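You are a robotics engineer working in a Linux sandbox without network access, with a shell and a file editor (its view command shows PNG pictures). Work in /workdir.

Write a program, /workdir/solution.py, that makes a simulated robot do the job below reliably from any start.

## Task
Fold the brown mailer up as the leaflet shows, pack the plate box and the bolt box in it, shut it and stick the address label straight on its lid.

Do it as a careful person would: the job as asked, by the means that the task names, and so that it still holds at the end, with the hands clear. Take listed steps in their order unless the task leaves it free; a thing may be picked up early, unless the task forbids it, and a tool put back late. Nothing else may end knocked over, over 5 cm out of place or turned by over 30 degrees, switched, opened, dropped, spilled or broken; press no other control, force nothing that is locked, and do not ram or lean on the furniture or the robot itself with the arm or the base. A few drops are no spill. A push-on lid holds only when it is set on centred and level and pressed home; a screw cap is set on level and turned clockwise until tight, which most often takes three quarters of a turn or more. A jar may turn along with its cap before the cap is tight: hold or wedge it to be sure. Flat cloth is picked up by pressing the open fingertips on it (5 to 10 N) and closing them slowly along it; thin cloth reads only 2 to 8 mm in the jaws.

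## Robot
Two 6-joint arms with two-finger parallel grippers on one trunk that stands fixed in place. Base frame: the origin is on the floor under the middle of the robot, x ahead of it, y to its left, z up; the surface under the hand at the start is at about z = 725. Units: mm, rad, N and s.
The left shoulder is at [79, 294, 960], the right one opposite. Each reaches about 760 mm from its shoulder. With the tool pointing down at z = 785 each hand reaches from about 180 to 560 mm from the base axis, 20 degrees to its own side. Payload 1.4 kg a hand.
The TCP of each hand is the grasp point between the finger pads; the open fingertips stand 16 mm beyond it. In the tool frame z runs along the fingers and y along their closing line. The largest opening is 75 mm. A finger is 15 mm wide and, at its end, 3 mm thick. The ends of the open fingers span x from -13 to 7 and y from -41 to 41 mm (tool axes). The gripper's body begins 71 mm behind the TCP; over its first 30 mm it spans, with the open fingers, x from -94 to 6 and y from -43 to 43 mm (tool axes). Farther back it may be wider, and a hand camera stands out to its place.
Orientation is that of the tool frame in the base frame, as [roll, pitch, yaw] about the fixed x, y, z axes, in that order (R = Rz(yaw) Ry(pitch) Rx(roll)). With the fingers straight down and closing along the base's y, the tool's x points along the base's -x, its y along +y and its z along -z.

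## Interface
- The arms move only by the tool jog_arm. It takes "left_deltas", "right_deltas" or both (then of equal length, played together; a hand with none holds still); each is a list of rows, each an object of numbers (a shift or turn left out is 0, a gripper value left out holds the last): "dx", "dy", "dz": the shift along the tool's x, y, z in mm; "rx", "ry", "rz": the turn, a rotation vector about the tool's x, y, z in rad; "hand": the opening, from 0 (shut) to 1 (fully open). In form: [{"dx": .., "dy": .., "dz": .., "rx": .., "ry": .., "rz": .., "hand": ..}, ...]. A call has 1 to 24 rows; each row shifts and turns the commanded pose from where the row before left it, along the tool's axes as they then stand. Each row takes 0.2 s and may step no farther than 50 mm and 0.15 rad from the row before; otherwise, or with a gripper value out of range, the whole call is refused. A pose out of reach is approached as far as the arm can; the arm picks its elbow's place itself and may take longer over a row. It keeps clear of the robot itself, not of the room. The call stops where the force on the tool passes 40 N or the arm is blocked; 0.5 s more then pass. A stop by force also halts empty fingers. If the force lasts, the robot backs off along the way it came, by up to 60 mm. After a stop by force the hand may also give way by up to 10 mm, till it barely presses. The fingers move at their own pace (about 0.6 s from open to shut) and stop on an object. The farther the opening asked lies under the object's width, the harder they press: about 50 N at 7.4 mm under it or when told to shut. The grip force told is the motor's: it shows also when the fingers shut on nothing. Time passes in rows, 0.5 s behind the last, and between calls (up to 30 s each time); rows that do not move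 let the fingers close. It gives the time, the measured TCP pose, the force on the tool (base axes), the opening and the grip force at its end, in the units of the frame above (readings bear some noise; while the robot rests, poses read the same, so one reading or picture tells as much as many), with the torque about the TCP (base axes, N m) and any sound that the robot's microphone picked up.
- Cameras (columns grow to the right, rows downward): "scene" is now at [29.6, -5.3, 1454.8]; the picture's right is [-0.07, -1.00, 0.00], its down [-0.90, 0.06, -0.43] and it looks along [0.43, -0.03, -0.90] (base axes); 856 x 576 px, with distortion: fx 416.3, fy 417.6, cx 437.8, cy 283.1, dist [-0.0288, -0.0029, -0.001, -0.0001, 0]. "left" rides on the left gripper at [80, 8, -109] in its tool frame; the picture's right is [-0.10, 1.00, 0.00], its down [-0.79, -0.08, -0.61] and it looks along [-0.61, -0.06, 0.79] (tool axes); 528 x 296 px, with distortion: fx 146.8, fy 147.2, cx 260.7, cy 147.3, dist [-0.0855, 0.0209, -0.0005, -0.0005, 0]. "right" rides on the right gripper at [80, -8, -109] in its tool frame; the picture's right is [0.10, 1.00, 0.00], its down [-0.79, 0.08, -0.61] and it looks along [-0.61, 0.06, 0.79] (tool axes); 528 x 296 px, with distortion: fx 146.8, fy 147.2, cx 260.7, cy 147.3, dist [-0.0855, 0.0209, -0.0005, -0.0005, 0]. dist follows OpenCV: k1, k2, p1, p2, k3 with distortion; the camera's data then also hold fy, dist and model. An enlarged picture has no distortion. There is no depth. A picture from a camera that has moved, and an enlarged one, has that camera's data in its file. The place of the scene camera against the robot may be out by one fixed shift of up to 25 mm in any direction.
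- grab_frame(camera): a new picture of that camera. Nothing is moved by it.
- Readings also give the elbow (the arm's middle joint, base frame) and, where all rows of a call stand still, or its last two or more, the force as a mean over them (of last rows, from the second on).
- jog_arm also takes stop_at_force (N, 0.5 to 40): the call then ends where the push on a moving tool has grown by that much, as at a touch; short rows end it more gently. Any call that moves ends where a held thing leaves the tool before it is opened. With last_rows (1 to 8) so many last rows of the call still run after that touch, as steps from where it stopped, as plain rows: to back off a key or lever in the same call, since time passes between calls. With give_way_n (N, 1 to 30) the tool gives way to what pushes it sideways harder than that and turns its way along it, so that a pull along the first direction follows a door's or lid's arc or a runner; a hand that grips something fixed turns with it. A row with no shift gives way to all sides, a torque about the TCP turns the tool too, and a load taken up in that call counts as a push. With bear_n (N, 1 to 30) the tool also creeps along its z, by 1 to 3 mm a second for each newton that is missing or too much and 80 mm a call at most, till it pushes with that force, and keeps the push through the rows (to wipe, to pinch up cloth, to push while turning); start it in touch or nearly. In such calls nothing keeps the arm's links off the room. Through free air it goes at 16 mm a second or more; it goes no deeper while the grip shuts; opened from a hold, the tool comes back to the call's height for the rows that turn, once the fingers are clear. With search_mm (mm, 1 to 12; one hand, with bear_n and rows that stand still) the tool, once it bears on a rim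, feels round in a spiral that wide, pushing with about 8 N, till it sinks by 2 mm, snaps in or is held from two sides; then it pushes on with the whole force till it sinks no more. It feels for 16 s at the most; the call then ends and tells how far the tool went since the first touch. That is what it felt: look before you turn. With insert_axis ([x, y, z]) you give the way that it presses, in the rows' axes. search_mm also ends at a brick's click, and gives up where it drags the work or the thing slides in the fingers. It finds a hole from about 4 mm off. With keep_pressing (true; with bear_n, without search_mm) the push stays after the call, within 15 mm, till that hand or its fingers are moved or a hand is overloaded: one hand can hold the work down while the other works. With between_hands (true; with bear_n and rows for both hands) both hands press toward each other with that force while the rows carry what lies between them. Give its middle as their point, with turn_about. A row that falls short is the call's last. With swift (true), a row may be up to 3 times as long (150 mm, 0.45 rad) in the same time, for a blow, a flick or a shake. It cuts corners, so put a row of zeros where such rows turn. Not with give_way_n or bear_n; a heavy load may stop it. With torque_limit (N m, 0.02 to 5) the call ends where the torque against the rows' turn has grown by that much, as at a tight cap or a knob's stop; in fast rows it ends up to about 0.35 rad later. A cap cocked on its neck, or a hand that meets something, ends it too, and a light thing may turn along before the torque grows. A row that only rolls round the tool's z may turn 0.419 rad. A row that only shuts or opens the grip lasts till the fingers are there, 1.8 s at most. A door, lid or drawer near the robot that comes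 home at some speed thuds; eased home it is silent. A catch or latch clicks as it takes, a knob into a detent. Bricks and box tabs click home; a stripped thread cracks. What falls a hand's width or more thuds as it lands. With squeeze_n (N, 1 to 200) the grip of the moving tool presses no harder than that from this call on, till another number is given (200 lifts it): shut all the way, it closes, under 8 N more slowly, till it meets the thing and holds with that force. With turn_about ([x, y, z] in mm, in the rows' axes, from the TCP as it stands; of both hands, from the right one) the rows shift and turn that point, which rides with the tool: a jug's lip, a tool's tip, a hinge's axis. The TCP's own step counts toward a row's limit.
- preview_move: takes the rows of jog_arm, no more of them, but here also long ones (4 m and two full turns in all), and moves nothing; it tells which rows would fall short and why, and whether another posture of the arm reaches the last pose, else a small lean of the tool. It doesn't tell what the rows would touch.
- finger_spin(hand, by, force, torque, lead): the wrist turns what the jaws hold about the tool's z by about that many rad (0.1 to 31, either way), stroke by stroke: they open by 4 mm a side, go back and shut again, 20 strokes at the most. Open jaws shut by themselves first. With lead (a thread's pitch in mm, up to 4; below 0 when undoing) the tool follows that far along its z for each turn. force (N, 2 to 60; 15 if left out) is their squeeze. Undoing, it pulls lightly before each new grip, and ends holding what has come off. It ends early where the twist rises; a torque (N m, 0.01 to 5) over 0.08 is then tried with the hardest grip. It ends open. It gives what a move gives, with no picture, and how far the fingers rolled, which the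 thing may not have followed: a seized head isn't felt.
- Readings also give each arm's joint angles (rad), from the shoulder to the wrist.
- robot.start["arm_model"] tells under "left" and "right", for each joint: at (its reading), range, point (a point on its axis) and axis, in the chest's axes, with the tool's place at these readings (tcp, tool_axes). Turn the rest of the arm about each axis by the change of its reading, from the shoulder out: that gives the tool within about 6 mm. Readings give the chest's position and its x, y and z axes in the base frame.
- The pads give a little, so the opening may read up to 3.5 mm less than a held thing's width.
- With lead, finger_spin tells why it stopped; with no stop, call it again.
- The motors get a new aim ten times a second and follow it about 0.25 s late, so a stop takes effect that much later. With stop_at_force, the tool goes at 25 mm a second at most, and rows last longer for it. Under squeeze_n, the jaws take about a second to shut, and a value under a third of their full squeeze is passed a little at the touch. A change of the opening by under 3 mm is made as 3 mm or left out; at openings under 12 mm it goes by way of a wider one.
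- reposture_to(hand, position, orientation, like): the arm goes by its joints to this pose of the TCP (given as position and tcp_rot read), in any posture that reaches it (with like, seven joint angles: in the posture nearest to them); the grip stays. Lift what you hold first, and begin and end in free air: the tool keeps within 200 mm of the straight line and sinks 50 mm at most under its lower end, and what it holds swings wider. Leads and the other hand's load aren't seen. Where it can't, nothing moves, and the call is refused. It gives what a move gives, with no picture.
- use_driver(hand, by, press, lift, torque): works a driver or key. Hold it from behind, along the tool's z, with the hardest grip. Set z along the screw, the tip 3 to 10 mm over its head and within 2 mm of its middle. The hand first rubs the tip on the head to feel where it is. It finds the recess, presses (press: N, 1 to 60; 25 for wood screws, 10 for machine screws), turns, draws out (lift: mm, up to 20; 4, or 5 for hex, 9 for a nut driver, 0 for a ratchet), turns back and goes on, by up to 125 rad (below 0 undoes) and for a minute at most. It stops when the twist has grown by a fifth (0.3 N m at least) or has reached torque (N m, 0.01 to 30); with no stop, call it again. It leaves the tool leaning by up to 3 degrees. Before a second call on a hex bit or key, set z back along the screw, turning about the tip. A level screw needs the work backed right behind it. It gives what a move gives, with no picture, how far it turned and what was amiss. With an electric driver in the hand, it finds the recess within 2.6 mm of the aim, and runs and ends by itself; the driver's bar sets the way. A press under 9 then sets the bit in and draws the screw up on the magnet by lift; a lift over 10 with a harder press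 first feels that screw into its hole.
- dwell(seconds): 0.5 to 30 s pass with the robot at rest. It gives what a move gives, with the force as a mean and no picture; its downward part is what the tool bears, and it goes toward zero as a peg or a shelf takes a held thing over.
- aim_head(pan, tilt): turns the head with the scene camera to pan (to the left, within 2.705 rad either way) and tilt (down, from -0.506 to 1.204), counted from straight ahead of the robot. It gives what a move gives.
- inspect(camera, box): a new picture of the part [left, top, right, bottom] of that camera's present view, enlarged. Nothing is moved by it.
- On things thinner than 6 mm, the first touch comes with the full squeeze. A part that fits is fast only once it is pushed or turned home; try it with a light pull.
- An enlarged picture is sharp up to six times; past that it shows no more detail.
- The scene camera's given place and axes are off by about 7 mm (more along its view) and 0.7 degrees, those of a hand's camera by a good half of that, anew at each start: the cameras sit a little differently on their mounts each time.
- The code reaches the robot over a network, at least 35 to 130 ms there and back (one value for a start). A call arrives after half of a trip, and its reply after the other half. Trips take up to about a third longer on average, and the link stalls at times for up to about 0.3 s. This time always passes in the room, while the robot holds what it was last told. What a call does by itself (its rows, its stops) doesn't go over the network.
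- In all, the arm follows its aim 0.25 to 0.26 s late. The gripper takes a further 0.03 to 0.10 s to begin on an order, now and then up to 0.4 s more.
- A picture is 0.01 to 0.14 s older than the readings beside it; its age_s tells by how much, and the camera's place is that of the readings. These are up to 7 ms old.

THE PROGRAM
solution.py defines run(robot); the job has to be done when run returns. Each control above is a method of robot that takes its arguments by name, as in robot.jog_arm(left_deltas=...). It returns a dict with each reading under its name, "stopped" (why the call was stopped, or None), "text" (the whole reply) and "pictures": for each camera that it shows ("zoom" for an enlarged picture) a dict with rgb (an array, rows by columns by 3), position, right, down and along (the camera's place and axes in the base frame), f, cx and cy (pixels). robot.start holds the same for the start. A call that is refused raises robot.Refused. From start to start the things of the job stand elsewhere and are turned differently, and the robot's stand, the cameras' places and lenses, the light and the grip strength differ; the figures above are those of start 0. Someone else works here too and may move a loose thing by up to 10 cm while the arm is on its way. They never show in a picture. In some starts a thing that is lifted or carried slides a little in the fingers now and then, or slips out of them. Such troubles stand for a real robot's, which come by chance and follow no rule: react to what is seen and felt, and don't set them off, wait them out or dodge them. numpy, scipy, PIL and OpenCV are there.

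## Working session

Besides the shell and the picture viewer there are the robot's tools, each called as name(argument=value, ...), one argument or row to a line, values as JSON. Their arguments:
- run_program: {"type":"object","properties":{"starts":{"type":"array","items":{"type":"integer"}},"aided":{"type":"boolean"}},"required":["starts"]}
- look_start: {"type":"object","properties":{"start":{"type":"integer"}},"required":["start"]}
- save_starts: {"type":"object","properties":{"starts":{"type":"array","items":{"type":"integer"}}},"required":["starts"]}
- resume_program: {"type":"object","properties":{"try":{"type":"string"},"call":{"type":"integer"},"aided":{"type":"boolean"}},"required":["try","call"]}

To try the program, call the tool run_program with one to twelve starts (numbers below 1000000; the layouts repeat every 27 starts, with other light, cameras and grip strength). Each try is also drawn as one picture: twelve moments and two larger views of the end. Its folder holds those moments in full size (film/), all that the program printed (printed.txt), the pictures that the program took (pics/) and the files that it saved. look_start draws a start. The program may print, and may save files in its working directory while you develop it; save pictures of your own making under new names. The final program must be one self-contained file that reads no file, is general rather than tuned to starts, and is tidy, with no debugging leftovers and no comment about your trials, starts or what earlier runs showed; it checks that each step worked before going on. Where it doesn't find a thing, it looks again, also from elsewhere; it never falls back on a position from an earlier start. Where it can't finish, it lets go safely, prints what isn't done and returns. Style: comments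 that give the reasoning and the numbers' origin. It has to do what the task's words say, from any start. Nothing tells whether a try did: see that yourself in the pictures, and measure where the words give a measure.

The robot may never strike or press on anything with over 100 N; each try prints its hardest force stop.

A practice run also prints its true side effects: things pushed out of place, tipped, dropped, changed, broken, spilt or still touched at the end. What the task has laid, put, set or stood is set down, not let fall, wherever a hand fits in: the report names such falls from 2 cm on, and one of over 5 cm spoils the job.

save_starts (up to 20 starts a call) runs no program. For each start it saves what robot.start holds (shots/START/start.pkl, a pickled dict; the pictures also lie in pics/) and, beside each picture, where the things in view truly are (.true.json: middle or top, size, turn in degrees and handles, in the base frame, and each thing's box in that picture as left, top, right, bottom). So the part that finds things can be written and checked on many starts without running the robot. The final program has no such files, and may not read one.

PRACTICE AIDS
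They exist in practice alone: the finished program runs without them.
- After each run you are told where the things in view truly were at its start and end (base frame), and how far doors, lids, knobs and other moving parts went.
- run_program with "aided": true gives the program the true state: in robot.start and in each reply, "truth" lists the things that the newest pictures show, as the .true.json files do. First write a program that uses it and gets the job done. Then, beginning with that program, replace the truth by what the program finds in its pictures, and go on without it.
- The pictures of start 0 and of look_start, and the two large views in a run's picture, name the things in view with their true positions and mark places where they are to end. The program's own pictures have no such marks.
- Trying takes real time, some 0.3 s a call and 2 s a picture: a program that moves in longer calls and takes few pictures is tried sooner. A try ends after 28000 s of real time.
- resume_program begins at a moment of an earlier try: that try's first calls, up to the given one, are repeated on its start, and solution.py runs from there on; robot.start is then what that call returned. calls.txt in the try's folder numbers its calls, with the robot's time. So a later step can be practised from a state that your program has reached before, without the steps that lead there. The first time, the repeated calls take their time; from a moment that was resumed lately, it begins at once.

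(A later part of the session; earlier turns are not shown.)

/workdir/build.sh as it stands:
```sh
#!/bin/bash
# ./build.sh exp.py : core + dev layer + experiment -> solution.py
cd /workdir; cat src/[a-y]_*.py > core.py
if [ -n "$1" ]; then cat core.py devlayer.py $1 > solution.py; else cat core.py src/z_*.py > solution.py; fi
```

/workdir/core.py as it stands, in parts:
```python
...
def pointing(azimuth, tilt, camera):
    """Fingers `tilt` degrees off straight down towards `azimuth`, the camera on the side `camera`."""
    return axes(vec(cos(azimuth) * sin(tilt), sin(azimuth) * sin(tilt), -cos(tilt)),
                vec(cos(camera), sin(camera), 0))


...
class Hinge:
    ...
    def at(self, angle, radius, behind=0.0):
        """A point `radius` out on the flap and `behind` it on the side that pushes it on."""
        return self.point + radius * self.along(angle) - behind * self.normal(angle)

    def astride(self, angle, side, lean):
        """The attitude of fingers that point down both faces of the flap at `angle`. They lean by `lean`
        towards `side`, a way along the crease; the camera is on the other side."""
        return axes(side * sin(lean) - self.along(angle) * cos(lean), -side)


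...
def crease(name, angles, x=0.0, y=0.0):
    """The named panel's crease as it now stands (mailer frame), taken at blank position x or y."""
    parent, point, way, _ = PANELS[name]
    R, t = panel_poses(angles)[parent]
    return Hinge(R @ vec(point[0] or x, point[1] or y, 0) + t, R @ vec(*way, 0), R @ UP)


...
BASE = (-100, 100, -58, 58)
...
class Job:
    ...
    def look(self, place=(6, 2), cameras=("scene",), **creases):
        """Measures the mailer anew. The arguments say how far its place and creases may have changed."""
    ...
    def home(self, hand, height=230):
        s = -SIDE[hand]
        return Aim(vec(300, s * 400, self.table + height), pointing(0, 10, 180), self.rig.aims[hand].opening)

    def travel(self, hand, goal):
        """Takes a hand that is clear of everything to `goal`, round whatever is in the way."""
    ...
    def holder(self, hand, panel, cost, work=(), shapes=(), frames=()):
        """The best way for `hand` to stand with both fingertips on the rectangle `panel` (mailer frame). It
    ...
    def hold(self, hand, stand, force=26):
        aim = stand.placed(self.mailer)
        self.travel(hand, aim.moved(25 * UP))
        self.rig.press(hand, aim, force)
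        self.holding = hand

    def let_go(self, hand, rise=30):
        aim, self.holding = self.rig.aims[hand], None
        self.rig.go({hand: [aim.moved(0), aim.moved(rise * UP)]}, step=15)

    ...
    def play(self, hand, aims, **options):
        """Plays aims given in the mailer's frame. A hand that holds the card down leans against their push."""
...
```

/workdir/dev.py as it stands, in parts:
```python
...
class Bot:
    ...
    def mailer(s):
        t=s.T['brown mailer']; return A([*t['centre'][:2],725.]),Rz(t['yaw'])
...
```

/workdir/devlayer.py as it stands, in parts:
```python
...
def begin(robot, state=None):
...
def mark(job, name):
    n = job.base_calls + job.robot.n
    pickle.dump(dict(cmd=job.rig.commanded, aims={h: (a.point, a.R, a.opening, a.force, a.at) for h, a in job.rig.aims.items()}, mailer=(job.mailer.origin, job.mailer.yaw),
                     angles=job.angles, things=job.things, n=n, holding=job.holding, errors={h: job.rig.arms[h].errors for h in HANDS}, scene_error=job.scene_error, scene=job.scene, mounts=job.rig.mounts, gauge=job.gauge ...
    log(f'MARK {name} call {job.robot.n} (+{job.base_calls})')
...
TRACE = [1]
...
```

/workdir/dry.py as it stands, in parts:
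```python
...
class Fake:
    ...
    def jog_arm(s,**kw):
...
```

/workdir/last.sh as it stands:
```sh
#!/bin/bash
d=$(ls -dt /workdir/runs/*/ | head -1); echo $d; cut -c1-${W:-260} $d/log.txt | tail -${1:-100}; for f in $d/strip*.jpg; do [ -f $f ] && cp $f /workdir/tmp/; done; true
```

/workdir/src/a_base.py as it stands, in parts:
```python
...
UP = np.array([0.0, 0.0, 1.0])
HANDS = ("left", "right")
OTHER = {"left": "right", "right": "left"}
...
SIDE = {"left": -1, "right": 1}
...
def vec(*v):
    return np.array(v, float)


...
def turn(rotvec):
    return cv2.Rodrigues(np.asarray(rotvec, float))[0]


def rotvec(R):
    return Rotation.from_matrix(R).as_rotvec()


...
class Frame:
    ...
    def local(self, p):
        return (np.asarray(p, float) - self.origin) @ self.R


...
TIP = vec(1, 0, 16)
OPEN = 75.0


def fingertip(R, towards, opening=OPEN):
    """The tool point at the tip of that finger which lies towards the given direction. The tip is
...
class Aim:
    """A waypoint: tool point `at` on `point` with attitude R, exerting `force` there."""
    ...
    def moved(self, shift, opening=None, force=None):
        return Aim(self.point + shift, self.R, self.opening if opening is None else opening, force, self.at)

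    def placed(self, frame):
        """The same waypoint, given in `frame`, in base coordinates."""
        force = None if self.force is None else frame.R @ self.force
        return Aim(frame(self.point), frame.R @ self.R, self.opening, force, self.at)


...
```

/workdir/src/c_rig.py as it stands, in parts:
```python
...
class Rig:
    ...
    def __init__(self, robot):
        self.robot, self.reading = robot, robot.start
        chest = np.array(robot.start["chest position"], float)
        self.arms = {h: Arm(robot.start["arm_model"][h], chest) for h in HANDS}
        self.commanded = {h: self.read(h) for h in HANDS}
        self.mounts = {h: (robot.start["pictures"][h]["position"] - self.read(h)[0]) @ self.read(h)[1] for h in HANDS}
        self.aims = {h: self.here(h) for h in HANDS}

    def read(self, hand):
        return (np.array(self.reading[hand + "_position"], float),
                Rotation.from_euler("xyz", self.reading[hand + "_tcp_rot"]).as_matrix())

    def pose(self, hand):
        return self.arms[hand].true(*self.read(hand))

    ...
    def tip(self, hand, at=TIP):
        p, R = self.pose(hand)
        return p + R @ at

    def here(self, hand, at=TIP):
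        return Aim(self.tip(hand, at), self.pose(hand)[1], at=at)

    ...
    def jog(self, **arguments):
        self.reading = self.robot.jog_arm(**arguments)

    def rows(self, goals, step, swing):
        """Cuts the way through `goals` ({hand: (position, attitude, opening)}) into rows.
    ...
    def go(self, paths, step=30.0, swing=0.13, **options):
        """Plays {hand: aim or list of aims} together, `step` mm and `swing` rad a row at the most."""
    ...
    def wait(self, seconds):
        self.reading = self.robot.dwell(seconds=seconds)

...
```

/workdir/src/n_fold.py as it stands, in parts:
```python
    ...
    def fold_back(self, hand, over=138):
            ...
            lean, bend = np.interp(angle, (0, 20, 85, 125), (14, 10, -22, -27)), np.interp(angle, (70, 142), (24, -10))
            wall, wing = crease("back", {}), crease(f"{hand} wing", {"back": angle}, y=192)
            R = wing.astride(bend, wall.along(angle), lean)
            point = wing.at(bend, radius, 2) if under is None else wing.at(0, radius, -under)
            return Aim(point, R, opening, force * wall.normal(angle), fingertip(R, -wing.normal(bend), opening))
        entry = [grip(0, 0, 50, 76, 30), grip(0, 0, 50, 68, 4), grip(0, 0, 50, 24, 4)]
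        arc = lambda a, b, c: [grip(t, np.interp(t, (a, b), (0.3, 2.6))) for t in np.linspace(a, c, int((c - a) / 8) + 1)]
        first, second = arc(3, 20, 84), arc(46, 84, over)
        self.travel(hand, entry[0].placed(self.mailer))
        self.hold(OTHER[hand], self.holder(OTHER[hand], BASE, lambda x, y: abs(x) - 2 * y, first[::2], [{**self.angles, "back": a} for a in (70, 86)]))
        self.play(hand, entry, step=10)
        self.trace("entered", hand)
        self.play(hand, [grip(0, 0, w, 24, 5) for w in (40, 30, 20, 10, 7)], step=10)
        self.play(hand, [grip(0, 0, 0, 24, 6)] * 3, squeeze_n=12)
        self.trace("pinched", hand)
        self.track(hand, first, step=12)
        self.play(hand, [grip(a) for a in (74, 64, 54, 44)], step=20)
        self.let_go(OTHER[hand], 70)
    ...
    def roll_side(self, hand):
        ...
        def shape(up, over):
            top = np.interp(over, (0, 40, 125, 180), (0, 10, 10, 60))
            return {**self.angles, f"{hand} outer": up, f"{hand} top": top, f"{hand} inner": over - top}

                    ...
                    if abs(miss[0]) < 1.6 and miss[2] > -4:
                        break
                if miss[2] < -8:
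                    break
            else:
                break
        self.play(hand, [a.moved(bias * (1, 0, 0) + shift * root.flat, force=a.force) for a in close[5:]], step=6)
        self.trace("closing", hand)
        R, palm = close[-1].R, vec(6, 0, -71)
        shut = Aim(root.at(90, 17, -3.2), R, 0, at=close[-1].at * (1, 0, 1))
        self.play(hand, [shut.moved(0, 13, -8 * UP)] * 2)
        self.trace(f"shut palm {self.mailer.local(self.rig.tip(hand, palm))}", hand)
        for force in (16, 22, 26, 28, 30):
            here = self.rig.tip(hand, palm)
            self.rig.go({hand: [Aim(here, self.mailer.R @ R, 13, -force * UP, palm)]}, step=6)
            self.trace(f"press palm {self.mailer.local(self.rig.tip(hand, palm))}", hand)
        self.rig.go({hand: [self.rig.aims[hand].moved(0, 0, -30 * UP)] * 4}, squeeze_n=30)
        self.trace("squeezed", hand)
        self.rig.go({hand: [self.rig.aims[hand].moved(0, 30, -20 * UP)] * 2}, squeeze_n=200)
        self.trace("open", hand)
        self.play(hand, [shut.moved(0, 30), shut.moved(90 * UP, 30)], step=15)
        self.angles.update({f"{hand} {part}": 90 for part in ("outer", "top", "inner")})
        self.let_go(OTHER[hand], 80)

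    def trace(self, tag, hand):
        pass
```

```bash
cd /workdir; python3 - <<'E'
s=open('src/c_rig.py').read()
s=s.replace('''        self.reading = self.robot.jog_arm(**arguments)
''','''        self.reading = self.robot.jog_arm(**arguments)
        self.clicks += self.reading["text"].count("click")
''')
s=s.replace('''        self.aims = {h: self.here(h) for h in HANDS}
''','''        self.aims = {h: self.here(h) for h in HANDS}
        self.clicks = 0
''')
open('src/c_rig.py','w').write(s)
s=open('src/n_fold.py').read()
a=s.index('        R, palm = close[-1].R, vec(6, 0, -71)')
b=s.index('    def trace(self')
s=s[:a]+'''        self.play(hand, [shut.moved(0, 13, -8 * UP)] * 2)
        self.trace(f"shut palm {self.mailer.local(self.rig.tip(hand, PALM))}", hand)

    def latch_side(self, hand):
        rig, root = self.rig, crease(f"{hand} outer", {}, y=29)
        R, axis, clicks = self.mailer.R @ root.astride(90, vec(0, 1, 0), 48), self.mailer.R @ np.cross(root.flat, UP), rig.clicks
        point = rig.tip(hand, PALM)

        def press(roll, force, squeeze, opening=0):
            rig.go({hand: [Aim(point, turn(axis * np.radians(roll)) @ R, opening, -force * UP, PALM)] * 3}, step=8, swing=0.04, squeeze_n=squeeze)
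            self.trace(f"roll {roll} f {force} q {squeeze} palm {self.mailer.local(rig.tip(hand, PALM))} is {np.degrees(self.mailer.R.T @ rotvec(rig.pose(hand)[1] @ R.T))}", hand)
        press(7, 3, 9)
        for force in (14, 20, 24):
            point = rig.tip(hand, PALM)
            press(7, force, 9)
        for roll, squeeze in ((7, 16), (11, 16), (15, 16), (19, 16), (23, 16), (7, 6), (7, 25), (15, 25), (23, 25)):
            if rig.clicks > clicks:
                break
            press(roll, 24, squeeze)
        press(3, 24, 200, 22)
        press(0, 0, 200, 30)
        rig.go({hand: rig.aims[hand].moved(80 * UP)}, step=15)
        self.angles.update({f"{hand} {part}": 90 for part in ("outer", "top", "inner")})
        self.let_go(OTHER[hand], 80)

'''+s[b:]
s=s.replace('''        self.travel(hand, entry[0].placed(self.mailer))
        self.hold(OTHER[hand], self.holder(OTHER[hand], BASE, lambda x, y: abs(x + 30 * SIDE[hand]) + abs(y), (lift + bend + close)[::2], [shape(90, 90)]), 22)''',
'''        shut = Aim(root.at(90, 17, -3.2), close[-1].R, 0, at=close[-1].at * (1, 0, 1))
        rolled = [Aim(shut.tcp + shut.R @ PALM, root.astride(90 + roll, side, 48), 20, -24 * UP, PALM) for roll in (0, 22)]
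        self.travel(hand, entry[0].placed(self.mailer))
        self.hold(OTHER[hand], self.holder(OTHER[hand], BASE, lambda x, y: abs(x + 50 * SIDE[hand]) + abs(y), (lift + bend + close)[::2] + rolled, [shape(90, 90)]), 22)''')
open('src/n_fold.py','w').write(s)
s=open('src/a_base.py').read()
s=s.replace('''OPEN = 75.0
''','''OPEN = 75.0
# The edge of the gripper's body behind the fingers' straight side (task sheet).
PALM = vec(6, 0, -71)
''',1)
open('src/a_base.py','w').write(s)
E
cat > exp.py <<'E'
@guarded
def run(robot):
    job = begin(robot, '/workdir/runs/072_start10/righted.pkl'); rig = job.rig; TRACE[0] = 0; DEC[0] = 1; ONLY[0] = 'left (inner|outer|wall)'
    job.roll_side('left')
    mark(job, 'shut')
    TRACE[0] = 1
    job.latch_side('left')
    rig.wait(3); job.trace('end', 'left')
    mark(job, 'latched')
E
./build.sh exp.py; python3 dry.py 10 'WARN|holder|attempt [0-9][0-9]|pusher'
```

```text
   holder right free 3 at [70. -9.  3.] z [-4.  0. -9.] x [ 9. -0. -4.]
   travel right attempt 34 free 9 need 8
WARN travel:943 right margin 0.07 cmd 0.10 gap 277
dry ok 35 calls 77 s; cpu 3.5
```

resume_program(
  try="072_start10",
  call=317,
  aided=true,
)

```text
start 10: the program ran to its end; ended at 738 s after 48 calls; force stops 0; side effects: none; picture: runs/080_start10/film.png
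truly, at the start (base frame, mm): brown mailer middle [394.0, 21.0, 726.0], turned -90.0 degrees; plate box middle [336.0, 366.0, 735.0], turned -179.0 degrees; brown mailer inside top [398.0, 21.0, 728.0], turned -90.0 degrees; bolt box middle [536.0, 351.0, 734.0], turned 176.0 degrees; address label middle [570.0, -256.0, 800.0], turned -124.0 degrees; brown mailer left inner wall middle [394.0, 230.0, 726.0], turned to 0.0 degrees (shut 90.0, open 0.0); brown mailer left wall top middle [394.0, 196.0, 726.0], turned to 0.0 degrees (shut 90.0, open 0.0); brown mailer left outer wall middle [394.0, 161.0, 726.0], turned to 0.0 degrees (shut 90.0, open 0.0); brown mailer right front ear middle [302.0, -111.0, 726.0], turned to -0.0 degrees (shut 90.0, open 0.0); brown mailer front wall middle [301.0, 21.0, 726.0], turned to 0.0 degrees (shut 90.0, open 0.0); brown mailer left front ear middle [302.0, 153.0, 726.0], turned to -0.0 degrees (shut 90.0, open 0.0); brown mailer left back ear middle [486.0, 153.0, 726.0], turned to 0.0 degrees (shut 90.0, open 0.0); brown mailer right outer wall middle [394.0, -119.0, 726.0], turned to 0.0 degrees (shut 90.0, open 0.0); brown mailer right wall top middle [393.0, -154.0, 726.0], turned to 0.0 degrees (shut 90.0, open 0.0); brown mailer right inner wall middle [393.0, -188.0, 726.0], turned to 0.0 degrees (shut 90.0, open 0.0); brown mailer right back ear middle [485.0, -112.0, 726.0], turned to 0.0 degrees (shut 90.0, open 0.0)
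truly, at the end (base frame, mm): brown mailer middle [386.0, 13.0, 726.0], turned -99.0 degrees; plate box middle [336.0, 366.0, 735.0], turned -179.0 degrees; brown mailer inside top [390.0, 13.0, 728.0], turned -99.0 degrees; bolt box middle [536.0, 351.0, 734.0], turned 176.0 degrees; brown mailer left wall top middle [402.0, 117.0, 790.0], turned to 82.0 degrees (shut 90.0, open 0.0); brown mailer left lid wing middle [469.0, 122.0, 850.0], turned to 6.8 degrees (shut 90.0, open 0.0); brown mailer right front ear middle [335.0, -85.0, 758.0], turned to 89.5 degrees (shut 90.0, open 0.0); brown mailer left inner wall middle [401.0, 113.0, 759.0], turned to 97.3 degrees (shut 90.0, open 0.0); brown mailer left outer wall middle [402.0, 120.0, 758.0], turned to 89.6 degrees (shut 90.0, open 0.0); brown mailer left back ear middle [437.0, 112.0, 758.0], turned to 89.5 degrees (shut 90.0, open 0.0); brown mailer right back ear middle [405.0, -95.0, 758.0], turned to 91.1 degrees (shut 90.0, open 0.0); brown mailer left front ear middle [367.0, 122.0, 758.0], turned to 89.5 degrees (shut 90.0, open 0.0); brown mailer right lid wing middle [424.0, -112.0, 851.0], turned to 29.6 degrees (shut 90.0, open 0.0); brown mailer right outer wall middle [365.0, -125.0, 727.0], turned to 0.0 degrees (shut 90.0, open 0.0); brown mailer front wall middle [324.0, 23.0, 758.0], turned to 87.6 degrees (shut 90.0, open 0.0); brown mailer lid middle [454.0, 3.0, 849.0], turned to -1.1 degrees (shut 90.0, open 0.0)
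truly, parts that move: brown mailer left inner wall turns from 90 (shut) to 0 (open) degrees: 0 at the start, 0 to 130.7 on the way, 97.3 at the end; brown mailer left wall top turns from 90 (shut) to 0 (open) degrees: 0 at the start, 0 to 82 on the way, 82 at the end; brown mailer left outer wall turns from 90 (shut) to 0 (open) degrees: 0 at the start, 0 to 90.4 on the way, 89.6 at the end; brown mailer right front ear turns from 90 (shut) to 0 (open) degrees: -0 at the start, -0 to 89.5 on the way, 89.5 at the end; brown mailer front wall turns from 90 (shut) to 0 (open) degrees: 0 at the start, 0 to 87.6 on the way, 87.6 at the end; brown mailer left front ear turns from 90 (shut) to 0 (open) degrees: -0 at the start, -0 to 90.3 on the way, 89.5 at the end; brown mailer left back ear turns from 90 (shut) to 0 (open) degrees: 0 at the start, 0 to 91.8 on the way, 89.5 at the end; brown mailer right outer wall turns from 90 (shut) to 0 (open) degrees: 0 at the start, -0.1 to 0 on the way, 0 at the end
```

```bash
cd /workdir; W=200 ./last.sh | grep -v travel
```

```text
/workdir/runs/080_start10/
   holder right free 3 at [70. -9.  3.] z [-4.  0. -9.] x [ 9. -0. -4.]
703s stopped in row 2 (left hand): the held thing left the tool; the commanded pose is now the measured one
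MARK shut call 21 (+317)
SNAP 0 707s roll 7 f 3 q 9 palm [-102.  -40.   77.] is [-0.  4.  0.] w11 F[-1.  0.  1.]: Linner=120.3 Louter=90.4 Ltop=59.1 | [387.0, 14.0, 726.0] yaw -98 tilt 0
SNAP 1 710s roll 7 f 14 q 9 palm [-100.  -42.   75.] is [-0.  5.  0.] w11 F[-1. -1. 10.]: Linner=119.3 Louter=90.4 Ltop=60.3 | [387.0, 14.0, 726.0] yaw -98 tilt 0
SNAP 2 712s roll 7 f 20 q 9 palm [-99. -44.  71.] is [-0.  5.  0.] w11 F[-1.  0. 13.]: Linner=119.0 Louter=90.4 Ltop=60.6 | [387.0, 14.0, 726.0] yaw -98 tilt 0
SNAP 3 714s roll 7 f 24 q 9 palm [-99. -45.  69.] is [-1.  5.  1.] w11 F[-2. -0. 21.]: Linner=116.7 Louter=90.4 Ltop=63.0 | [387.0, 14.0, 726.0] yaw -98 tilt 0
SNAP 4 715s roll 7 f 24 q 16 palm [-98. -45.  69.] is [-0.  5.  1.] w11 F[-2. -1. 22.]: Linner=116.5 Louter=90.4 Ltop=63.2 | [387.0, 14.0, 726.0] yaw -98 tilt 0
SNAP 5 717s roll 11 f 24 q 16 palm [-97. -44.  68.] is [-0.  7.  1.] w12 F[-2. -1. 23.]: Linner=113.2 Louter=90.4 Ltop=66.7 | [387.0, 14.0, 726.0] yaw -98 tilt 0
SNAP 6 719s roll 15 f 24 q 16 palm [-95. -44.  67.] is [-0.  9.  1.] w15 F[-2. -1. 22.]: Linner=108.7 Louter=90.4 Ltop=71.4 | [387.0, 14.0, 726.0] yaw -98 tilt 0
SNAP 7 720s roll 19 f 24 q 16 palm [-93. -44.  67.] is [ 0. 13.  1.] w18 F[-1. -1. 25.]: Linner=104.2 Louter=90.4 Ltop=76.1 | [387.0, 14.0, 726.0] yaw -98 tilt 0
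722s heard: click, click
SNAP 8 722s roll 23 f 24 q 16 palm [-91. -44.  65.] is [ 0. 17.  1.] w21 F[-3. -3. 21.]: Linner=99.6 Louter=90.4 Ltop=80.8 | [387.0, 14.0, 726.0] yaw -98 tilt 0
SNAP 9 724s roll 3 f 24 q 200 palm [-98. -46.  66.] is [-0.  3.  1.] w22 F[ 3. -0. 21.]: Linner=97.4 Louter=89.6 Ltop=81.8 | [387.0, 14.0, 726.0] yaw -98 tilt 0
SNAP 10 729s roll 0 f 0 q 200 palm [-99. -45.  73.] is [ 0. -0. -1.] w30 F[-0. -3.  2.]: Linner=97.3 Louter=89.6 Ltop=82.0 | [387.0, 14.0, 726.0] yaw -98 tilt 0
SNAP 11 738s end w30 F[-0. -0. -2.]: Linner=97.3 Louter=89.6 Ltop=82.0 | [386.0, 13.0, 726.0] yaw -99 tilt 0
MARK latched call 48 (+317)
```

```bash
cd /workdir
cat > exp.py <<'E'
@guarded
def run(robot):
    job = begin(robot, '/workdir/runs/080_start10/latched.pkl'); rig = job.rig; TRACE[0] = 0; DEC[0] = 1; ONLY[0] = 'right (inner|outer|wall|.* ear)'
    home(job)
    job.look(place=(6, 3), right_inner=8, right_top=8)
    TRACE[0] = 1
    job.roll_side('right')
    mark(job, 'shut')
    job.latch_side('right')
    home(job)
    job.look(place=(6, 3))
    mark(job, 'latched')
E
./build.sh exp.py; python3 dry.py 10 'WARN|holder|attempt [0-9][0-9]|pusher'
```

```text
WARN travel:943 right margin 0.08 cmd 0.10 gap 354
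   holder left free -3 at [-58.   0.   3.] z [ 4.  2. -9.] x [-8. -5. -4.]
WARN travel:943 left margin 0.04 cmd 0.09 gap 260
WARN latch_side:1287 right margin 0.57 cmd 0.07 gap 83
WARN travel:943 left margin 0.04 cmd 0.09 gap 9
WARN travel:943 right margin 0.08 cmd 0.11 gap 342
dry ok 39 calls 89 s; cpu 3.7
```

resume_program(
  try="080_start10",
  call=365,
  aided=true,
)

```text
start 10: the program ran to its end; ended at 837 s after 82 calls; force stops 0; side effects: none; picture: runs/081_start10/film.png
truly, at the start (base frame, mm): brown mailer middle [394.0, 21.0, 726.0], turned -90.0 degrees; plate box middle [336.0, 366.0, 735.0], turned -179.0 degrees; brown mailer inside top [398.0, 21.0, 728.0], turned -90.0 degrees; bolt box middle [536.0, 351.0, 734.0], turned 176.0 degrees; address label middle [570.0, -256.0, 800.0], turned -124.0 degrees; brown mailer left inner wall middle [394.0, 230.0, 726.0], turned to 0.0 degrees (shut 90.0, open 0.0); brown mailer left wall top middle [394.0, 196.0, 726.0], turned to 0.0 degrees (shut 90.0, open 0.0); brown mailer left outer wall middle [394.0, 161.0, 726.0], turned to 0.0 degrees (shut 90.0, open 0.0); brown mailer right front ear middle [302.0, -111.0, 726.0], turned to -0.0 degrees (shut 90.0, open 0.0); brown mailer front wall middle [301.0, 21.0, 726.0], turned to 0.0 degrees (shut 90.0, open 0.0); brown mailer left front ear middle [302.0, 153.0, 726.0], turned to -0.0 degrees (shut 90.0, open 0.0); brown mailer left back ear middle [486.0, 153.0, 726.0], turned to 0.0 degrees (shut 90.0, open 0.0); brown mailer right outer wall middle [394.0, -119.0, 726.0], turned to 0.0 degrees (shut 90.0, open 0.0); brown mailer right wall top middle [393.0, -154.0, 726.0], turned to 0.0 degrees (shut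 90.0, open 0.0); brown mailer right inner wall middle [393.0, -188.0, 726.0], turned to 0.0 degrees (shut 90.0, open 0.0); brown mailer right back ear middle [485.0, -112.0, 726.0], turned to 0.0 degrees (shut 90.0, open 0.0)
truly, at the end (base frame, mm): brown mailer middle [394.0, 26.0, 726.0], turned -98.0 degrees; plate box middle [336.0, 366.0, 735.0], turned -179.0 degrees; brown mailer inside top [398.0, 25.0, 728.0], turned -98.0 degrees; bolt box middle [536.0, 351.0, 734.0], turned 176.0 degrees; address label middle [570.0, -256.0, 800.0], turned -124.0 degrees; brown mailer left lid wing middle [477.0, 135.0, 850.0], turned to 6.6 degrees (shut 90.0, open 0.0); brown mailer right inner wall middle [364.0, -179.0, 737.0], turned to 20.7 degrees (shut 90.0, open 0.0); brown mailer left wall top middle [409.0, 130.0, 790.0], turned to 81.7 degrees (shut 90.0, open 0.0); brown mailer left front ear middle [374.0, 135.0, 758.0], turned to 89.5 degrees (shut 90.0, open 0.0); brown mailer left outer wall middle [410.0, 133.0, 758.0], turned to 89.6 degrees (shut 90.0, open 0.0); brown mailer right lid wing middle [433.0, -99.0, 851.0], turned to 29.8 degrees (shut 90.0, open 0.0); brown mailer left inner wall middle [409.0, 126.0, 759.0], turned to 97.6 degrees (shut 90.0, open 0.0); brown mailer right wall top middle [368.0, -147.0, 727.0], turned to -0.5 degrees (shut 90.0, open 0.0); brown mailer left back ear middle [444.0, 125.0, 758.0], turned to 89.5 degrees (shut 90.0, open 0.0); brown mailer right outer wall middle [373.0, -113.0, 727.0], turned to 0.1 degrees (shut 90.0, open 0.0); label feeder middle [608.0, -281.0, 762.0], turned -124.0 degrees
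truly, parts that move: brown mailer left inner wall turns from 90 (shut) to 0 (open) degrees: 0 at the start, 0 to 130.7 on the way, 97.6 at the end; brown mailer left wall top turns from 90 (shut) to 0 (open) degrees: 0 at the start, 0 to 82 on the way, 81.7 at the end; brown mailer left outer wall turns from 90 (shut) to 0 (open) degrees: 0 at the start, 0 to 90.4 on the way, 89.6 at the end; brown mailer right front ear turns from 90 (shut) to 0 (open) degrees: -0 at the start, -0 to 91.9 on the way, 78.8 at the end; brown mailer front wall turns from 90 (shut) to 0 (open) degrees: 0 at the start, 0 to 87.8 on the way, 87.7 at the end; brown mailer left front ear turns from 90 (shut) to 0 (open) degrees: -0 at the start, -0 to 90.3 on the way, 89.5 at the end; brown mailer left back ear turns from 90 (shut) to 0 (open) degrees: 0 at the start, 0 to 91.8 on the way, 89.5 at the end; brown mailer right outer wall turns from 90 (shut) to 0 (open) degrees: 0 at the start, 0 to 14.6 on the way, 0.1 at the end
```

```bash
cd /workdir; W=170 ./last.sh | grep -v travel | sed 's/| .*yaw/yaw/'
```

```text
/workdir/runs/081_start10/
   look share 0.78 moved [ 0. -1.] -0.7 front=87~0.4 back=85~0.7 left front ear=87~1.5 left back ear=92~1.5 left wing=8~1.1 left outer=90~0.4 left top=90~1.1 left inner=9
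      true Lbe=90 Lfe=90 Linner=97 Louter=90 Ltop=82 Lwing=7 Rfe=90 Rinner=21 Rwing=30 | err [-6.  6.] 0.9 at [386.0, 13.0, 726.0]
   holder left free -3 at [-58.   0.   3.] z [ 4.  2. -9.] x [-8. -5. -4.]
SNAP 1 768s miss [-3.  4.  2.] bias 2 w0 F[ 1. -0. -1.]: Rinner=41.1 Router=14.6 Rtop=9.5 yaw -100 tilt 0
SNAP 2 770s miss [3. 6. 1.] bias 0 w37 F[-0.  0. -0.]: Rbe=91.1 Rinner=20.7 yaw -100 tilt 0
SNAP 3 772s miss [-2.  8.  6.] bias -1 w75 F[ 1. -1.  0.]: Rbe=91.1 Rfe=89.4 yaw -100 tilt 0
SNAP 4 774s miss [-7. 13. 14.] bias -5 w75 F[ 0. -0.  1.]: Rbe=91.1 Rfe=89.4 yaw -100 tilt 0
SNAP 5 775s miss [-16.  16.  18.] bias -15 w75 F[ 1. -0.  2.]: Rbe=91.1 Rfe=89.4 yaw -100 tilt 0
SNAP 6 776s miss [-22.  22.  24.] bias [-15.   0.   8.] w56 F[1. 0. 1.]: Rbe=91.1 Rfe=89.3 yaw -98 tilt 0
SNAP 7 778s miss [-10.  22.  20.] bias [-15.   0.   8.] w56 F[ 0.  1. -1.]: Rbe=91.1 Rfe=89.3 yaw -98 tilt 0
SNAP 8 779s miss [-10.  22.  20.] bias [-15.   0.   8.] w56 F[-1.  0. -0.]: Rbe=91.1 Rfe=89.3 yaw -98 tilt 0
SNAP 9 780s miss [-6. 20. 15.] bias [-15.   0.   8.] w53 F[-0.  1. -0.]: Rbe=91.1 Rfe=89.3 yaw -98 tilt 0
SNAP 10 781s miss [-6. 20. 14.] bias [-15.   0.   8.] w53 F[0. 0. 0.]: Rbe=91.1 Rfe=89.3 yaw -98 tilt 0
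SNAP 11 782s miss [-6. 20. 14.] bias [-15.   0.   8.] w53 F[ 0. -1.  0.]: Rbe=91.1 Rfe=89.3 yaw -98 tilt 0
SNAP 12 784s miss [-6. 20. 13.] bias [-15.   0.   8.] w48 F[0. 0. 1.]: Rbe=91.1 Rfe=89.3 yaw -98 tilt 0
SNAP 13 785s miss [-5. 20. 13.] bias [-15.   0.   8.] w48 F[ 0. -1. -0.]: Rbe=91.1 Rfe=89.3 yaw -98 tilt 0
SNAP 14 786s miss [-5. 20. 13.] bias [-15.   0.   8.] w48 F[-0. -1.  0.]: Rbe=91.1 Rfe=89.3 yaw -98 tilt 0
SNAP 15 787s miss [-1. 16. 10.] bias [-15.   0.   8.] w43 F[1. 1. 0.]: Rbe=91.1 Rfe=89.3 yaw -98 tilt 0
SNAP 16 788s miss [ 1. 13.  7.] bias [-14.   0.   8.] w38 F[-0. -0. -0.]: Rbe=91.1 Rfe=89.3 yaw -98 tilt 0
SNAP 17 790s closing w17 F[-0. -1. -1.]: Rbe=91.1 Rfe=89.3 yaw -98 tilt 0
SNAP 18 791s shut palm [110. -50.  69.] w13 F[-2. -1.  9.]: Rbe=80.5 Rfe=81.2 yaw -98 tilt 0
MARK shut call 46 (+365)
SNAP 19 794s roll 7 f 3 q 9 palm [100. -51.  69.] is [-1. -2.  1.] w3 F[-1.  0.  3.]: Rbe=86.3 Rfe=86.1 yaw -98 tilt 0
SNAP 20 796s roll 7 f 14 q 9 palm [100. -53.  68.] is [-2. -4.  0.] w4 F[ 2.  1. 15.]: Rbe=85.1 Rfe=85.4 yaw -98 tilt 0
SNAP 21 798s roll 7 f 20 q 9 palm [101. -54.  67.] is [-2. -5.  0.] w4 F[ 2.  2. 22.]: Rbe=84.9 Rfe=85.2 yaw -98 tilt 0
SNAP 22 799s roll 7 f 24 q 9 palm [103. -56.  66.] is [-2. -5.  0.] w4 F[ 3.  2. 26.]: Rbe=84.8 Rfe=85.2 yaw -98 tilt 0
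SNAP 23 801s roll 7 f 24 q 16 palm [103. -56.  66.] is [-2. -5.  0.] w4 F[ 2.  2. 26.]: Rbe=84.8 Rfe=85.2 yaw -98 tilt 0
SNAP 24 802s roll 11 f 24 q 16 palm [101. -55.  65.] is [-2. -7.  0.] w6 F[ 5.  1. 26.]: Rbe=84.2 Rfe=84.7 yaw -98 tilt 0
SNAP 25 804s roll 15 f 24 q 16 palm [ 99. -55.  66.] is [ -1. -11.  -0.] w8 F[ 3. -0. 27.]: Rbe=81.6 Rfe=82.8 yaw -98 tilt 0
SNAP 26 805s roll 19 f 24 q 16 palm [ 98. -55.  66.] is [ -1. -15.  -1.] w9 F[ 2.  0. 26.]: Rbe=79.0 Rfe=81.1 yaw -98 tilt 0
SNAP 27 807s roll 23 f 24 q 16 palm [ 95. -54.  66.] is [ -1. -18.  -1.] w11 F[ 1.  1. 26.]: Rbe=77.4 Rfe=80.4 yaw -98 tilt 0
809s stopped in row 4 (right hand): the held thing left the tool; the commanded pose is now the measured one
SNAP 28 812s roll 7 f 24 q 6 palm [ 99. -56.  66.] is [ 0. -5. -1.] w4 F[-0. -0. 20.]: Rbe=88.8 Rfe=89.4 yaw -97 tilt 0
SNAP 29 814s roll 7 f 24 q 25 palm [ 99. -56.  65.] is [ 0. -5. -1.] w4 F[-0.  0. 23.]: Rbe=88.6 Rfe=89.3 yaw -97 tilt 0
SNAP 30 816s roll 15 f 24 q 25 palm [ 94. -55.  66.] is [ 0. -9. -2.] w7 F[ 4. -3. 24.]: Rbe=85.6 Rfe=87.3 yaw -97 tilt 0
SNAP 31 817s roll 23 f 24 q 25 palm [ 93. -55.  65.] is [  0. -16.  -2.] w10 F[ 2. -2. 26.]: Rbe=81.6 Rfe=84.4 yaw -97 tilt 0
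SNAP 32 820s roll 3 f 24 q 200 palm [ 92. -56.  66.] is [-0. -1.  1.] w22 F[-6.  2. 19.]: Rbe=92.2 Rfe=91.9 yaw -97 tilt 0
SNAP 33 823s roll 0 f 0 q 200 palm [ 98. -56.  69.] is [-0.  1.  1.] w30 F[-1. -2.  3.]: Rbe=92.2 Rfe=78.8 yaw -97 tilt 0
   look share 0.75 moved [-14.   6.] 0.4 front=87~0.4 back=85~0.6 left front ear=87~1.5 left back ear=92~1.5 left wing=9~1.2 left outer=91~0.5 left top=89~1.1 left inner=
      true Lbe=90 Lfe=90 Linner=98 Louter=90 Ltop=82 Lwing=7 Rinner=21 Rwing=30 | err [-6.  6.] 0.2 at [394.0, 26.0, 726.0]
MARK latched call 82 (+365)
```

View /workdir/runs/081_start10/strip0.jpg

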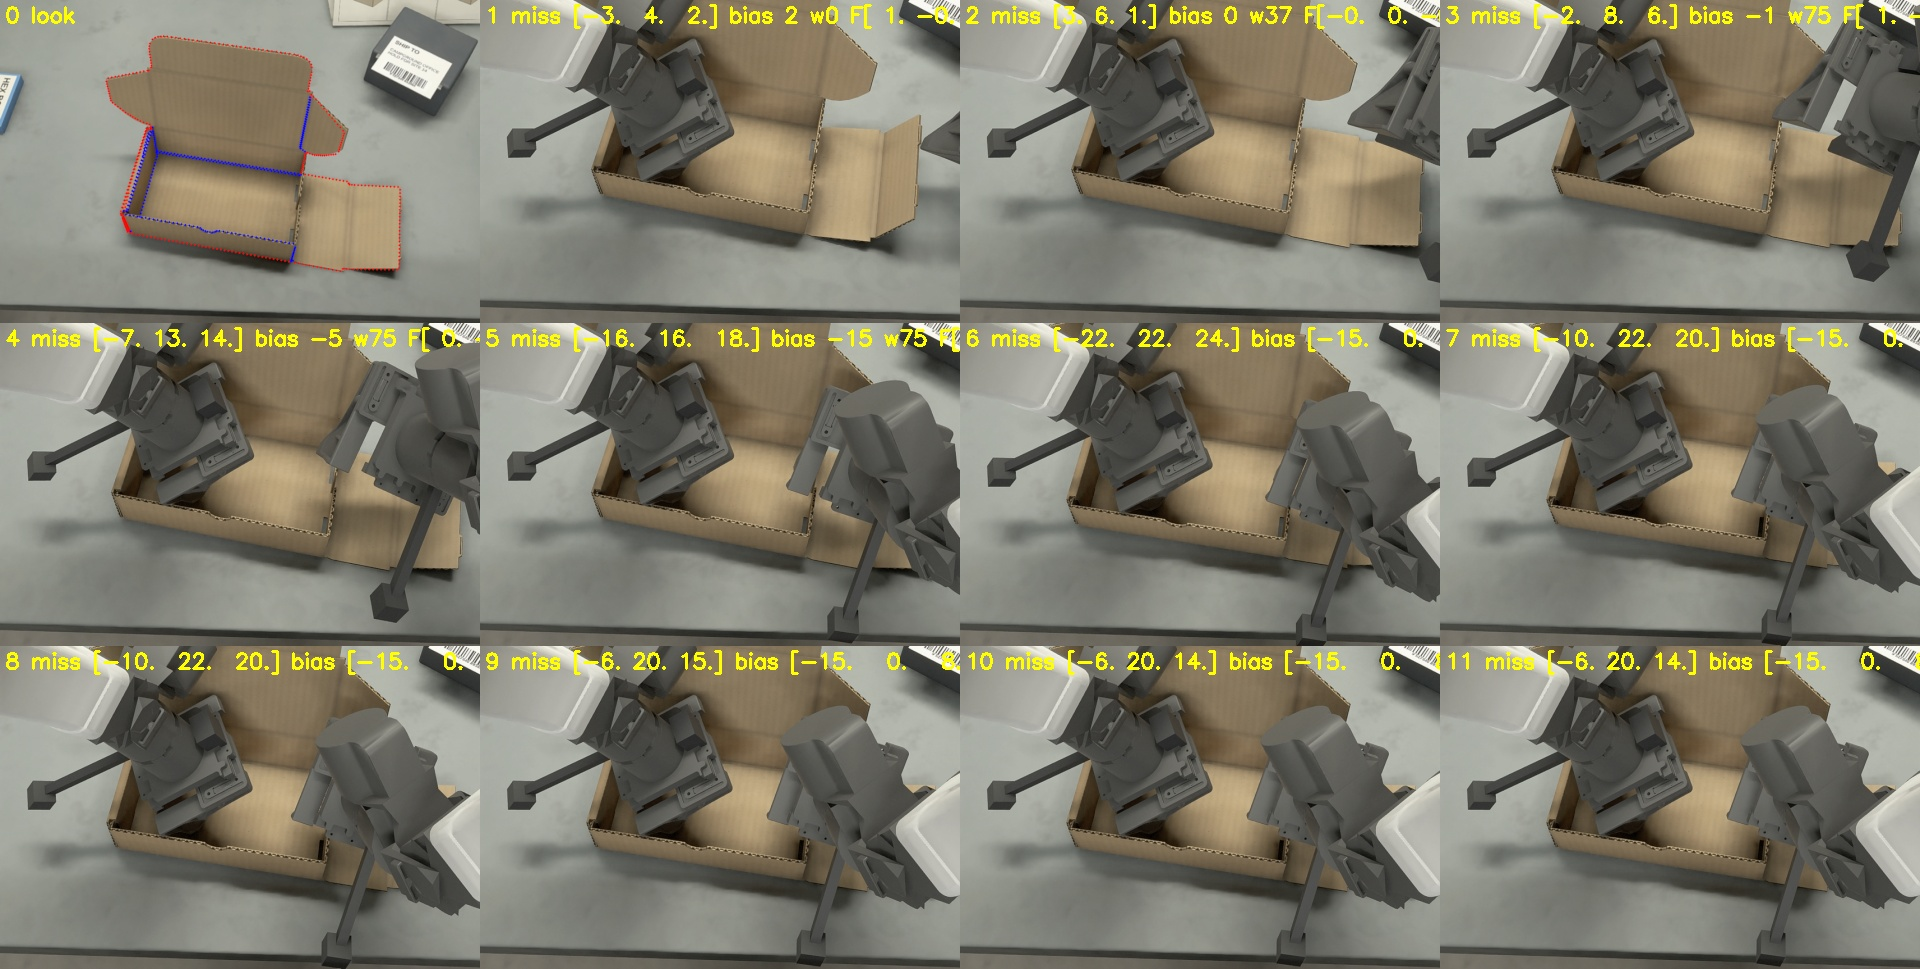

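```bash
cd /workdir; sed -n '376,396p' runs/081_start10/calls.txt | cut -c1-200; python3 - <<'E'
import pickle,numpy as np
np.set_printoptions(precision=1,suppress=True)
d=pickle.load(open('runs/080_start10/latched.pkl','rb'))
print(d['errors'])
E
```

```text
376 768.6 s grab_frame
377 768.7 s inspect
378 770.4 s jog_arm
379 770.5 s inspect
380 772.2 s jog_arm
381 772.3 s inspect
382 773.6 s jog_arm
383 773.7 s inspect
384 775.2 s jog_arm
385 775.3 s inspect
386 776.5 s jog_arm
387 776.7 s inspect
388 777.9 s jog_arm
389 778.0 s inspect
390 778.9 s jog_arm
391 779.0 s inspect
392 780.1 s jog_arm
393 780.2 s inspect
394 781.1 s jog_arm
395 781.2 s inspect
396 782.1 s jog_arm
{'left': array([ 0.1, -0.2,  0.2,  3.6,  2.6,  0.1,  4.7,  1.5, -3.5,  1.6, -0.2,
       -1.7,  0.1, -0.3,  0. ]), 'right': array([ 0.6, -0.1,  0.7, -1.5, -0.1,  0.2, -5.3,  1. ,  2.7,  5.3,  4.3,
       -3.4, -0.3, -0.4, -0.2])}
```

```bash
cd /workdir; grep SNAP runs/081_start10/log.txt | sed 's/miss.*|/|/' | head -8; cat > exp.py <<'E'
@guarded
def run(robot):
    job = begin(robot, '/workdir/runs/080_start10/latched.pkl'); rig = job.rig; TRACE[0] = 0; DEC[0] = 1; ONLY[0] = 'right (inner|outer|wall|.* ear)'
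    def show():
        for h in HANDS:
            c, r = rig.commanded[h], rig.read(h)
            log(h, 'cmd-read', c[0] - r[0], np.degrees(rotvec(c[1] @ r[1].T)), 'F', rig.force(h), np.degrees(rig.reading[h + '_joint angles']))
    show()
    home(job)
    show()
    for R in (pointing(0, 40, 180), pointing(90, 40, 180), pointing(-90, 30, 90)):
        job.travel('right', Aim(vec(400, -250, 900), R, 0)); show()
E
./build.sh exp.py
```

```text
SNAP 1 768s | [398.0, 15.0, 726.0] yaw -100 tilt 0
SNAP 2 770s | [398.0, 15.0, 726.0] yaw -100 tilt 0
SNAP 3 772s | [398.0, 15.0, 726.0] yaw -100 tilt 0
SNAP 4 774s | [398.0, 15.0, 726.0] yaw -100 tilt 0
SNAP 5 775s | [398.0, 15.0, 726.0] yaw -100 tilt 0
SNAP 6 776s | [395.0, 21.0, 726.0] yaw -98 tilt 0
SNAP 7 778s | [395.0, 21.0, 726.0] yaw -98 tilt 0
SNAP 8 779s | [395.0, 21.0, 726.0] yaw -98 tilt 0
```

resume_program(
  try="080_start10",
  call=365,
  aided=true,
)

```text
start 10: the program ran to its end; ended at 758 s after 6 calls; force stops 0; side effects: none; picture: runs/082_start10/film.png
truly, at the start (base frame, mm): brown mailer middle [394.0, 21.0, 726.0], turned -90.0 degrees; plate box middle [336.0, 366.0, 735.0], turned -179.0 degrees; brown mailer inside top [398.0, 21.0, 728.0], turned -90.0 degrees; bolt box middle [536.0, 351.0, 734.0], turned 176.0 degrees; address label middle [570.0, -256.0, 800.0], turned -124.0 degrees; brown mailer left inner wall middle [394.0, 230.0, 726.0], turned to 0.0 degrees (shut 90.0, open 0.0); brown mailer left wall top middle [394.0, 196.0, 726.0], turned to 0.0 degrees (shut 90.0, open 0.0); brown mailer left outer wall middle [394.0, 161.0, 726.0], turned to 0.0 degrees (shut 90.0, open 0.0); brown mailer right front ear middle [302.0, -111.0, 726.0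], turned to -0.0 degrees (shut 90.0, open 0.0); brown mailer front wall middle [301.0, 21.0, 726.0], turned to 0.0 degrees (shut 90.0, open 0.0); brown mailer left front ear middle [302.0, 153.0, 726.0], turned to -0.0 degrees (shut 90.0, open 0.0); brown mailer left back ear middle [486.0, 153.0, 726.0], turned to 0.0 degrees (shut 90.0, open 0.0); brown mailer right outer wall middle [394.0, -119.0, 726.0], turned to 0.0 degrees (shut 90.0, open 0.0); brown mailer right wall top middle [393.0, -154.0, 726.0], turned to 0.0 degrees (shut 90.0, open 0.0); brown mailer right inner wall middle [393.0, -188.0, 726.0], turned to 0.0 degrees (shut 90.0, open 0.0); brown mailer right back ear middle [485.0, -112.0, 726.0], turned to 0.0 degrees (shut 90.0, open 0.0)
truly, at the end (base frame, mm): brown mailer middle [386.0, 13.0, 726.0], turned -99.0 degrees; plate box middle [336.0, 366.0, 735.0], turned -179.0 degrees; brown mailer inside top [390.0, 13.0, 728.0], turned -99.0 degrees; bolt box middle [536.0, 351.0, 734.0], turned 176.0 degrees; address label middle [570.0, -256.0, 800.0], turned -124.0 degrees; brown mailer right lid wing middle [424.0, -112.0, 851.0], turned to 29.6 degrees (shut 90.0, open 0.0); brown mailer right inner wall middle [354.0, -192.0, 738.0], turned to 20.6 degrees (shut 90.0, open 0.0); brown mailer right wall top middle [359.0, -160.0, 727.0], turned to 0.5 degrees (shut 90.0, open 0.0); brown mailer right back ear middle [405.0, -95.0, 758.0], turned to 91.1 degrees (shut 90.0, open 0.0); brown mailer right outer wall middle [365.0, -125.0, 727.0], turned to 0.0 degrees (shut 90.0, open 0.0); brown mailer right front ear middle [335.0, -85.0, 758.0], turned to 89.5 degrees (shut 90.0, open 0.0); brown mailer tuck flap middle [459.0,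 2.0, 937.0], turned to 0.1 degrees (shut 90.0, open 0.0); label feeder middle [608.0, -281.0, 762.0], turned -124.0 degrees; brown mailer lid middle [454.0, 3.0, 849.0], turned to -1.1 degrees (shut 90.0, open 0.0); brown mailer back wall middle [448.0, 4.0, 758.0], turned to 87.3 degrees (shut 90.0, open 0.0); brown mailer front wall middle [324.0, 23.0, 758.0], turned to 87.6 degrees (shut 90.0, open 0.0)
truly, parts that move: brown mailer left inner wall turns from 90 (shut) to 0 (open) degrees: 0 at the start, 0 to 97.3 on the way, 97.3 at the end; brown mailer left wall top turns from 90 (shut) to 0 (open) degrees: 0 at the start, 0 to 82 on the way, 82 at the end; brown mailer left outer wall turns from 90 (shut) to 0 (open) degrees: 0 at the start, 0 to 89.6 on the way, 89.6 at the end; brown mailer right front ear turns from 90 (shut) to 0 (open) degrees: -0 at the start, -0 to 89.5 on the way, 89.5 at the end; brown mailer front wall turns from 90 (shut) to 0 (open) degrees: 0 at the start, 0 to 87.6 on the way, 87.6 at the end; brown mailer left front ear turns from 90 (shut) to 0 (open) degrees: -0 at the start, -0 to 89.5 on the way, 89.5 at the end; brown mailer left back ear turns from 90 (shut) to 0 (open) degrees: 0 at the start, 0 to 0 on the way, 0 at the end; brown mailer right outer wall turns from 90 (shut) to 0 (open) degrees: 0 at the start, 0 to 0 on the way, 0 at the end
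```

```bash
cd /workdir; W=170 ./last.sh | grep -v travel
```

```text
/workdir/runs/082_start10/
left cmd-read [ 2. -1.  4.] [-0. -1.  1.] F [ 0. -0. -0.] [ 35.  14.   0. 138. -19. 107.  19.]
right cmd-read [5. 4. 7.] [ 1. -1.  0.] F [0. 0. 0.] [ 35.  27.   0. 109.  29.  73. -44.]
left cmd-read [-1. -1.  5.] [-0. -1.  0.] F [ 0. -0. -0.] [-22.  -3.   0. 109.  62.  84. -21.]
right cmd-read [ 0.  0. -4.] [ 1. -1. -0.] F [ 2. -0.  0.] [-21.  -1.   0. 106.  67.  88. -21.]
left cmd-read [-1. -1.  5.] [-0. -1.  0.] F [-1.  1. -1.] [-22.  -3.   0. 109.  62.  84. -21.]
right cmd-read [1. 2. 1.] [ 1. -1. -0.] F [2. 0. 2.] [ 10.  -6.   0. 132.  16.  97.   7.]
left cmd-read [-1. -1.  5.] [-0. -1.  0.] F [-1.  0. -0.] [-22.  -3.   0. 109.  62.  84. -21.]
right cmd-read [ 3. -0. -0.] [ 2. -1. -0.] F [-4.  0. -1.] [-10.  33.   0.  86.  70.  52. -12.]
left cmd-read [-1. -1.  5.] [-0. -1.  0.] F [ 1. -0. -1.] [-22.  -3.   0. 109.  62.  84. -21.]
right cmd-read [1. 1. 1.] [ 1. -1. -0.] F [-1. -1. -0.] [ 16.  24.   0.  91.  76. 119. 109.]
```

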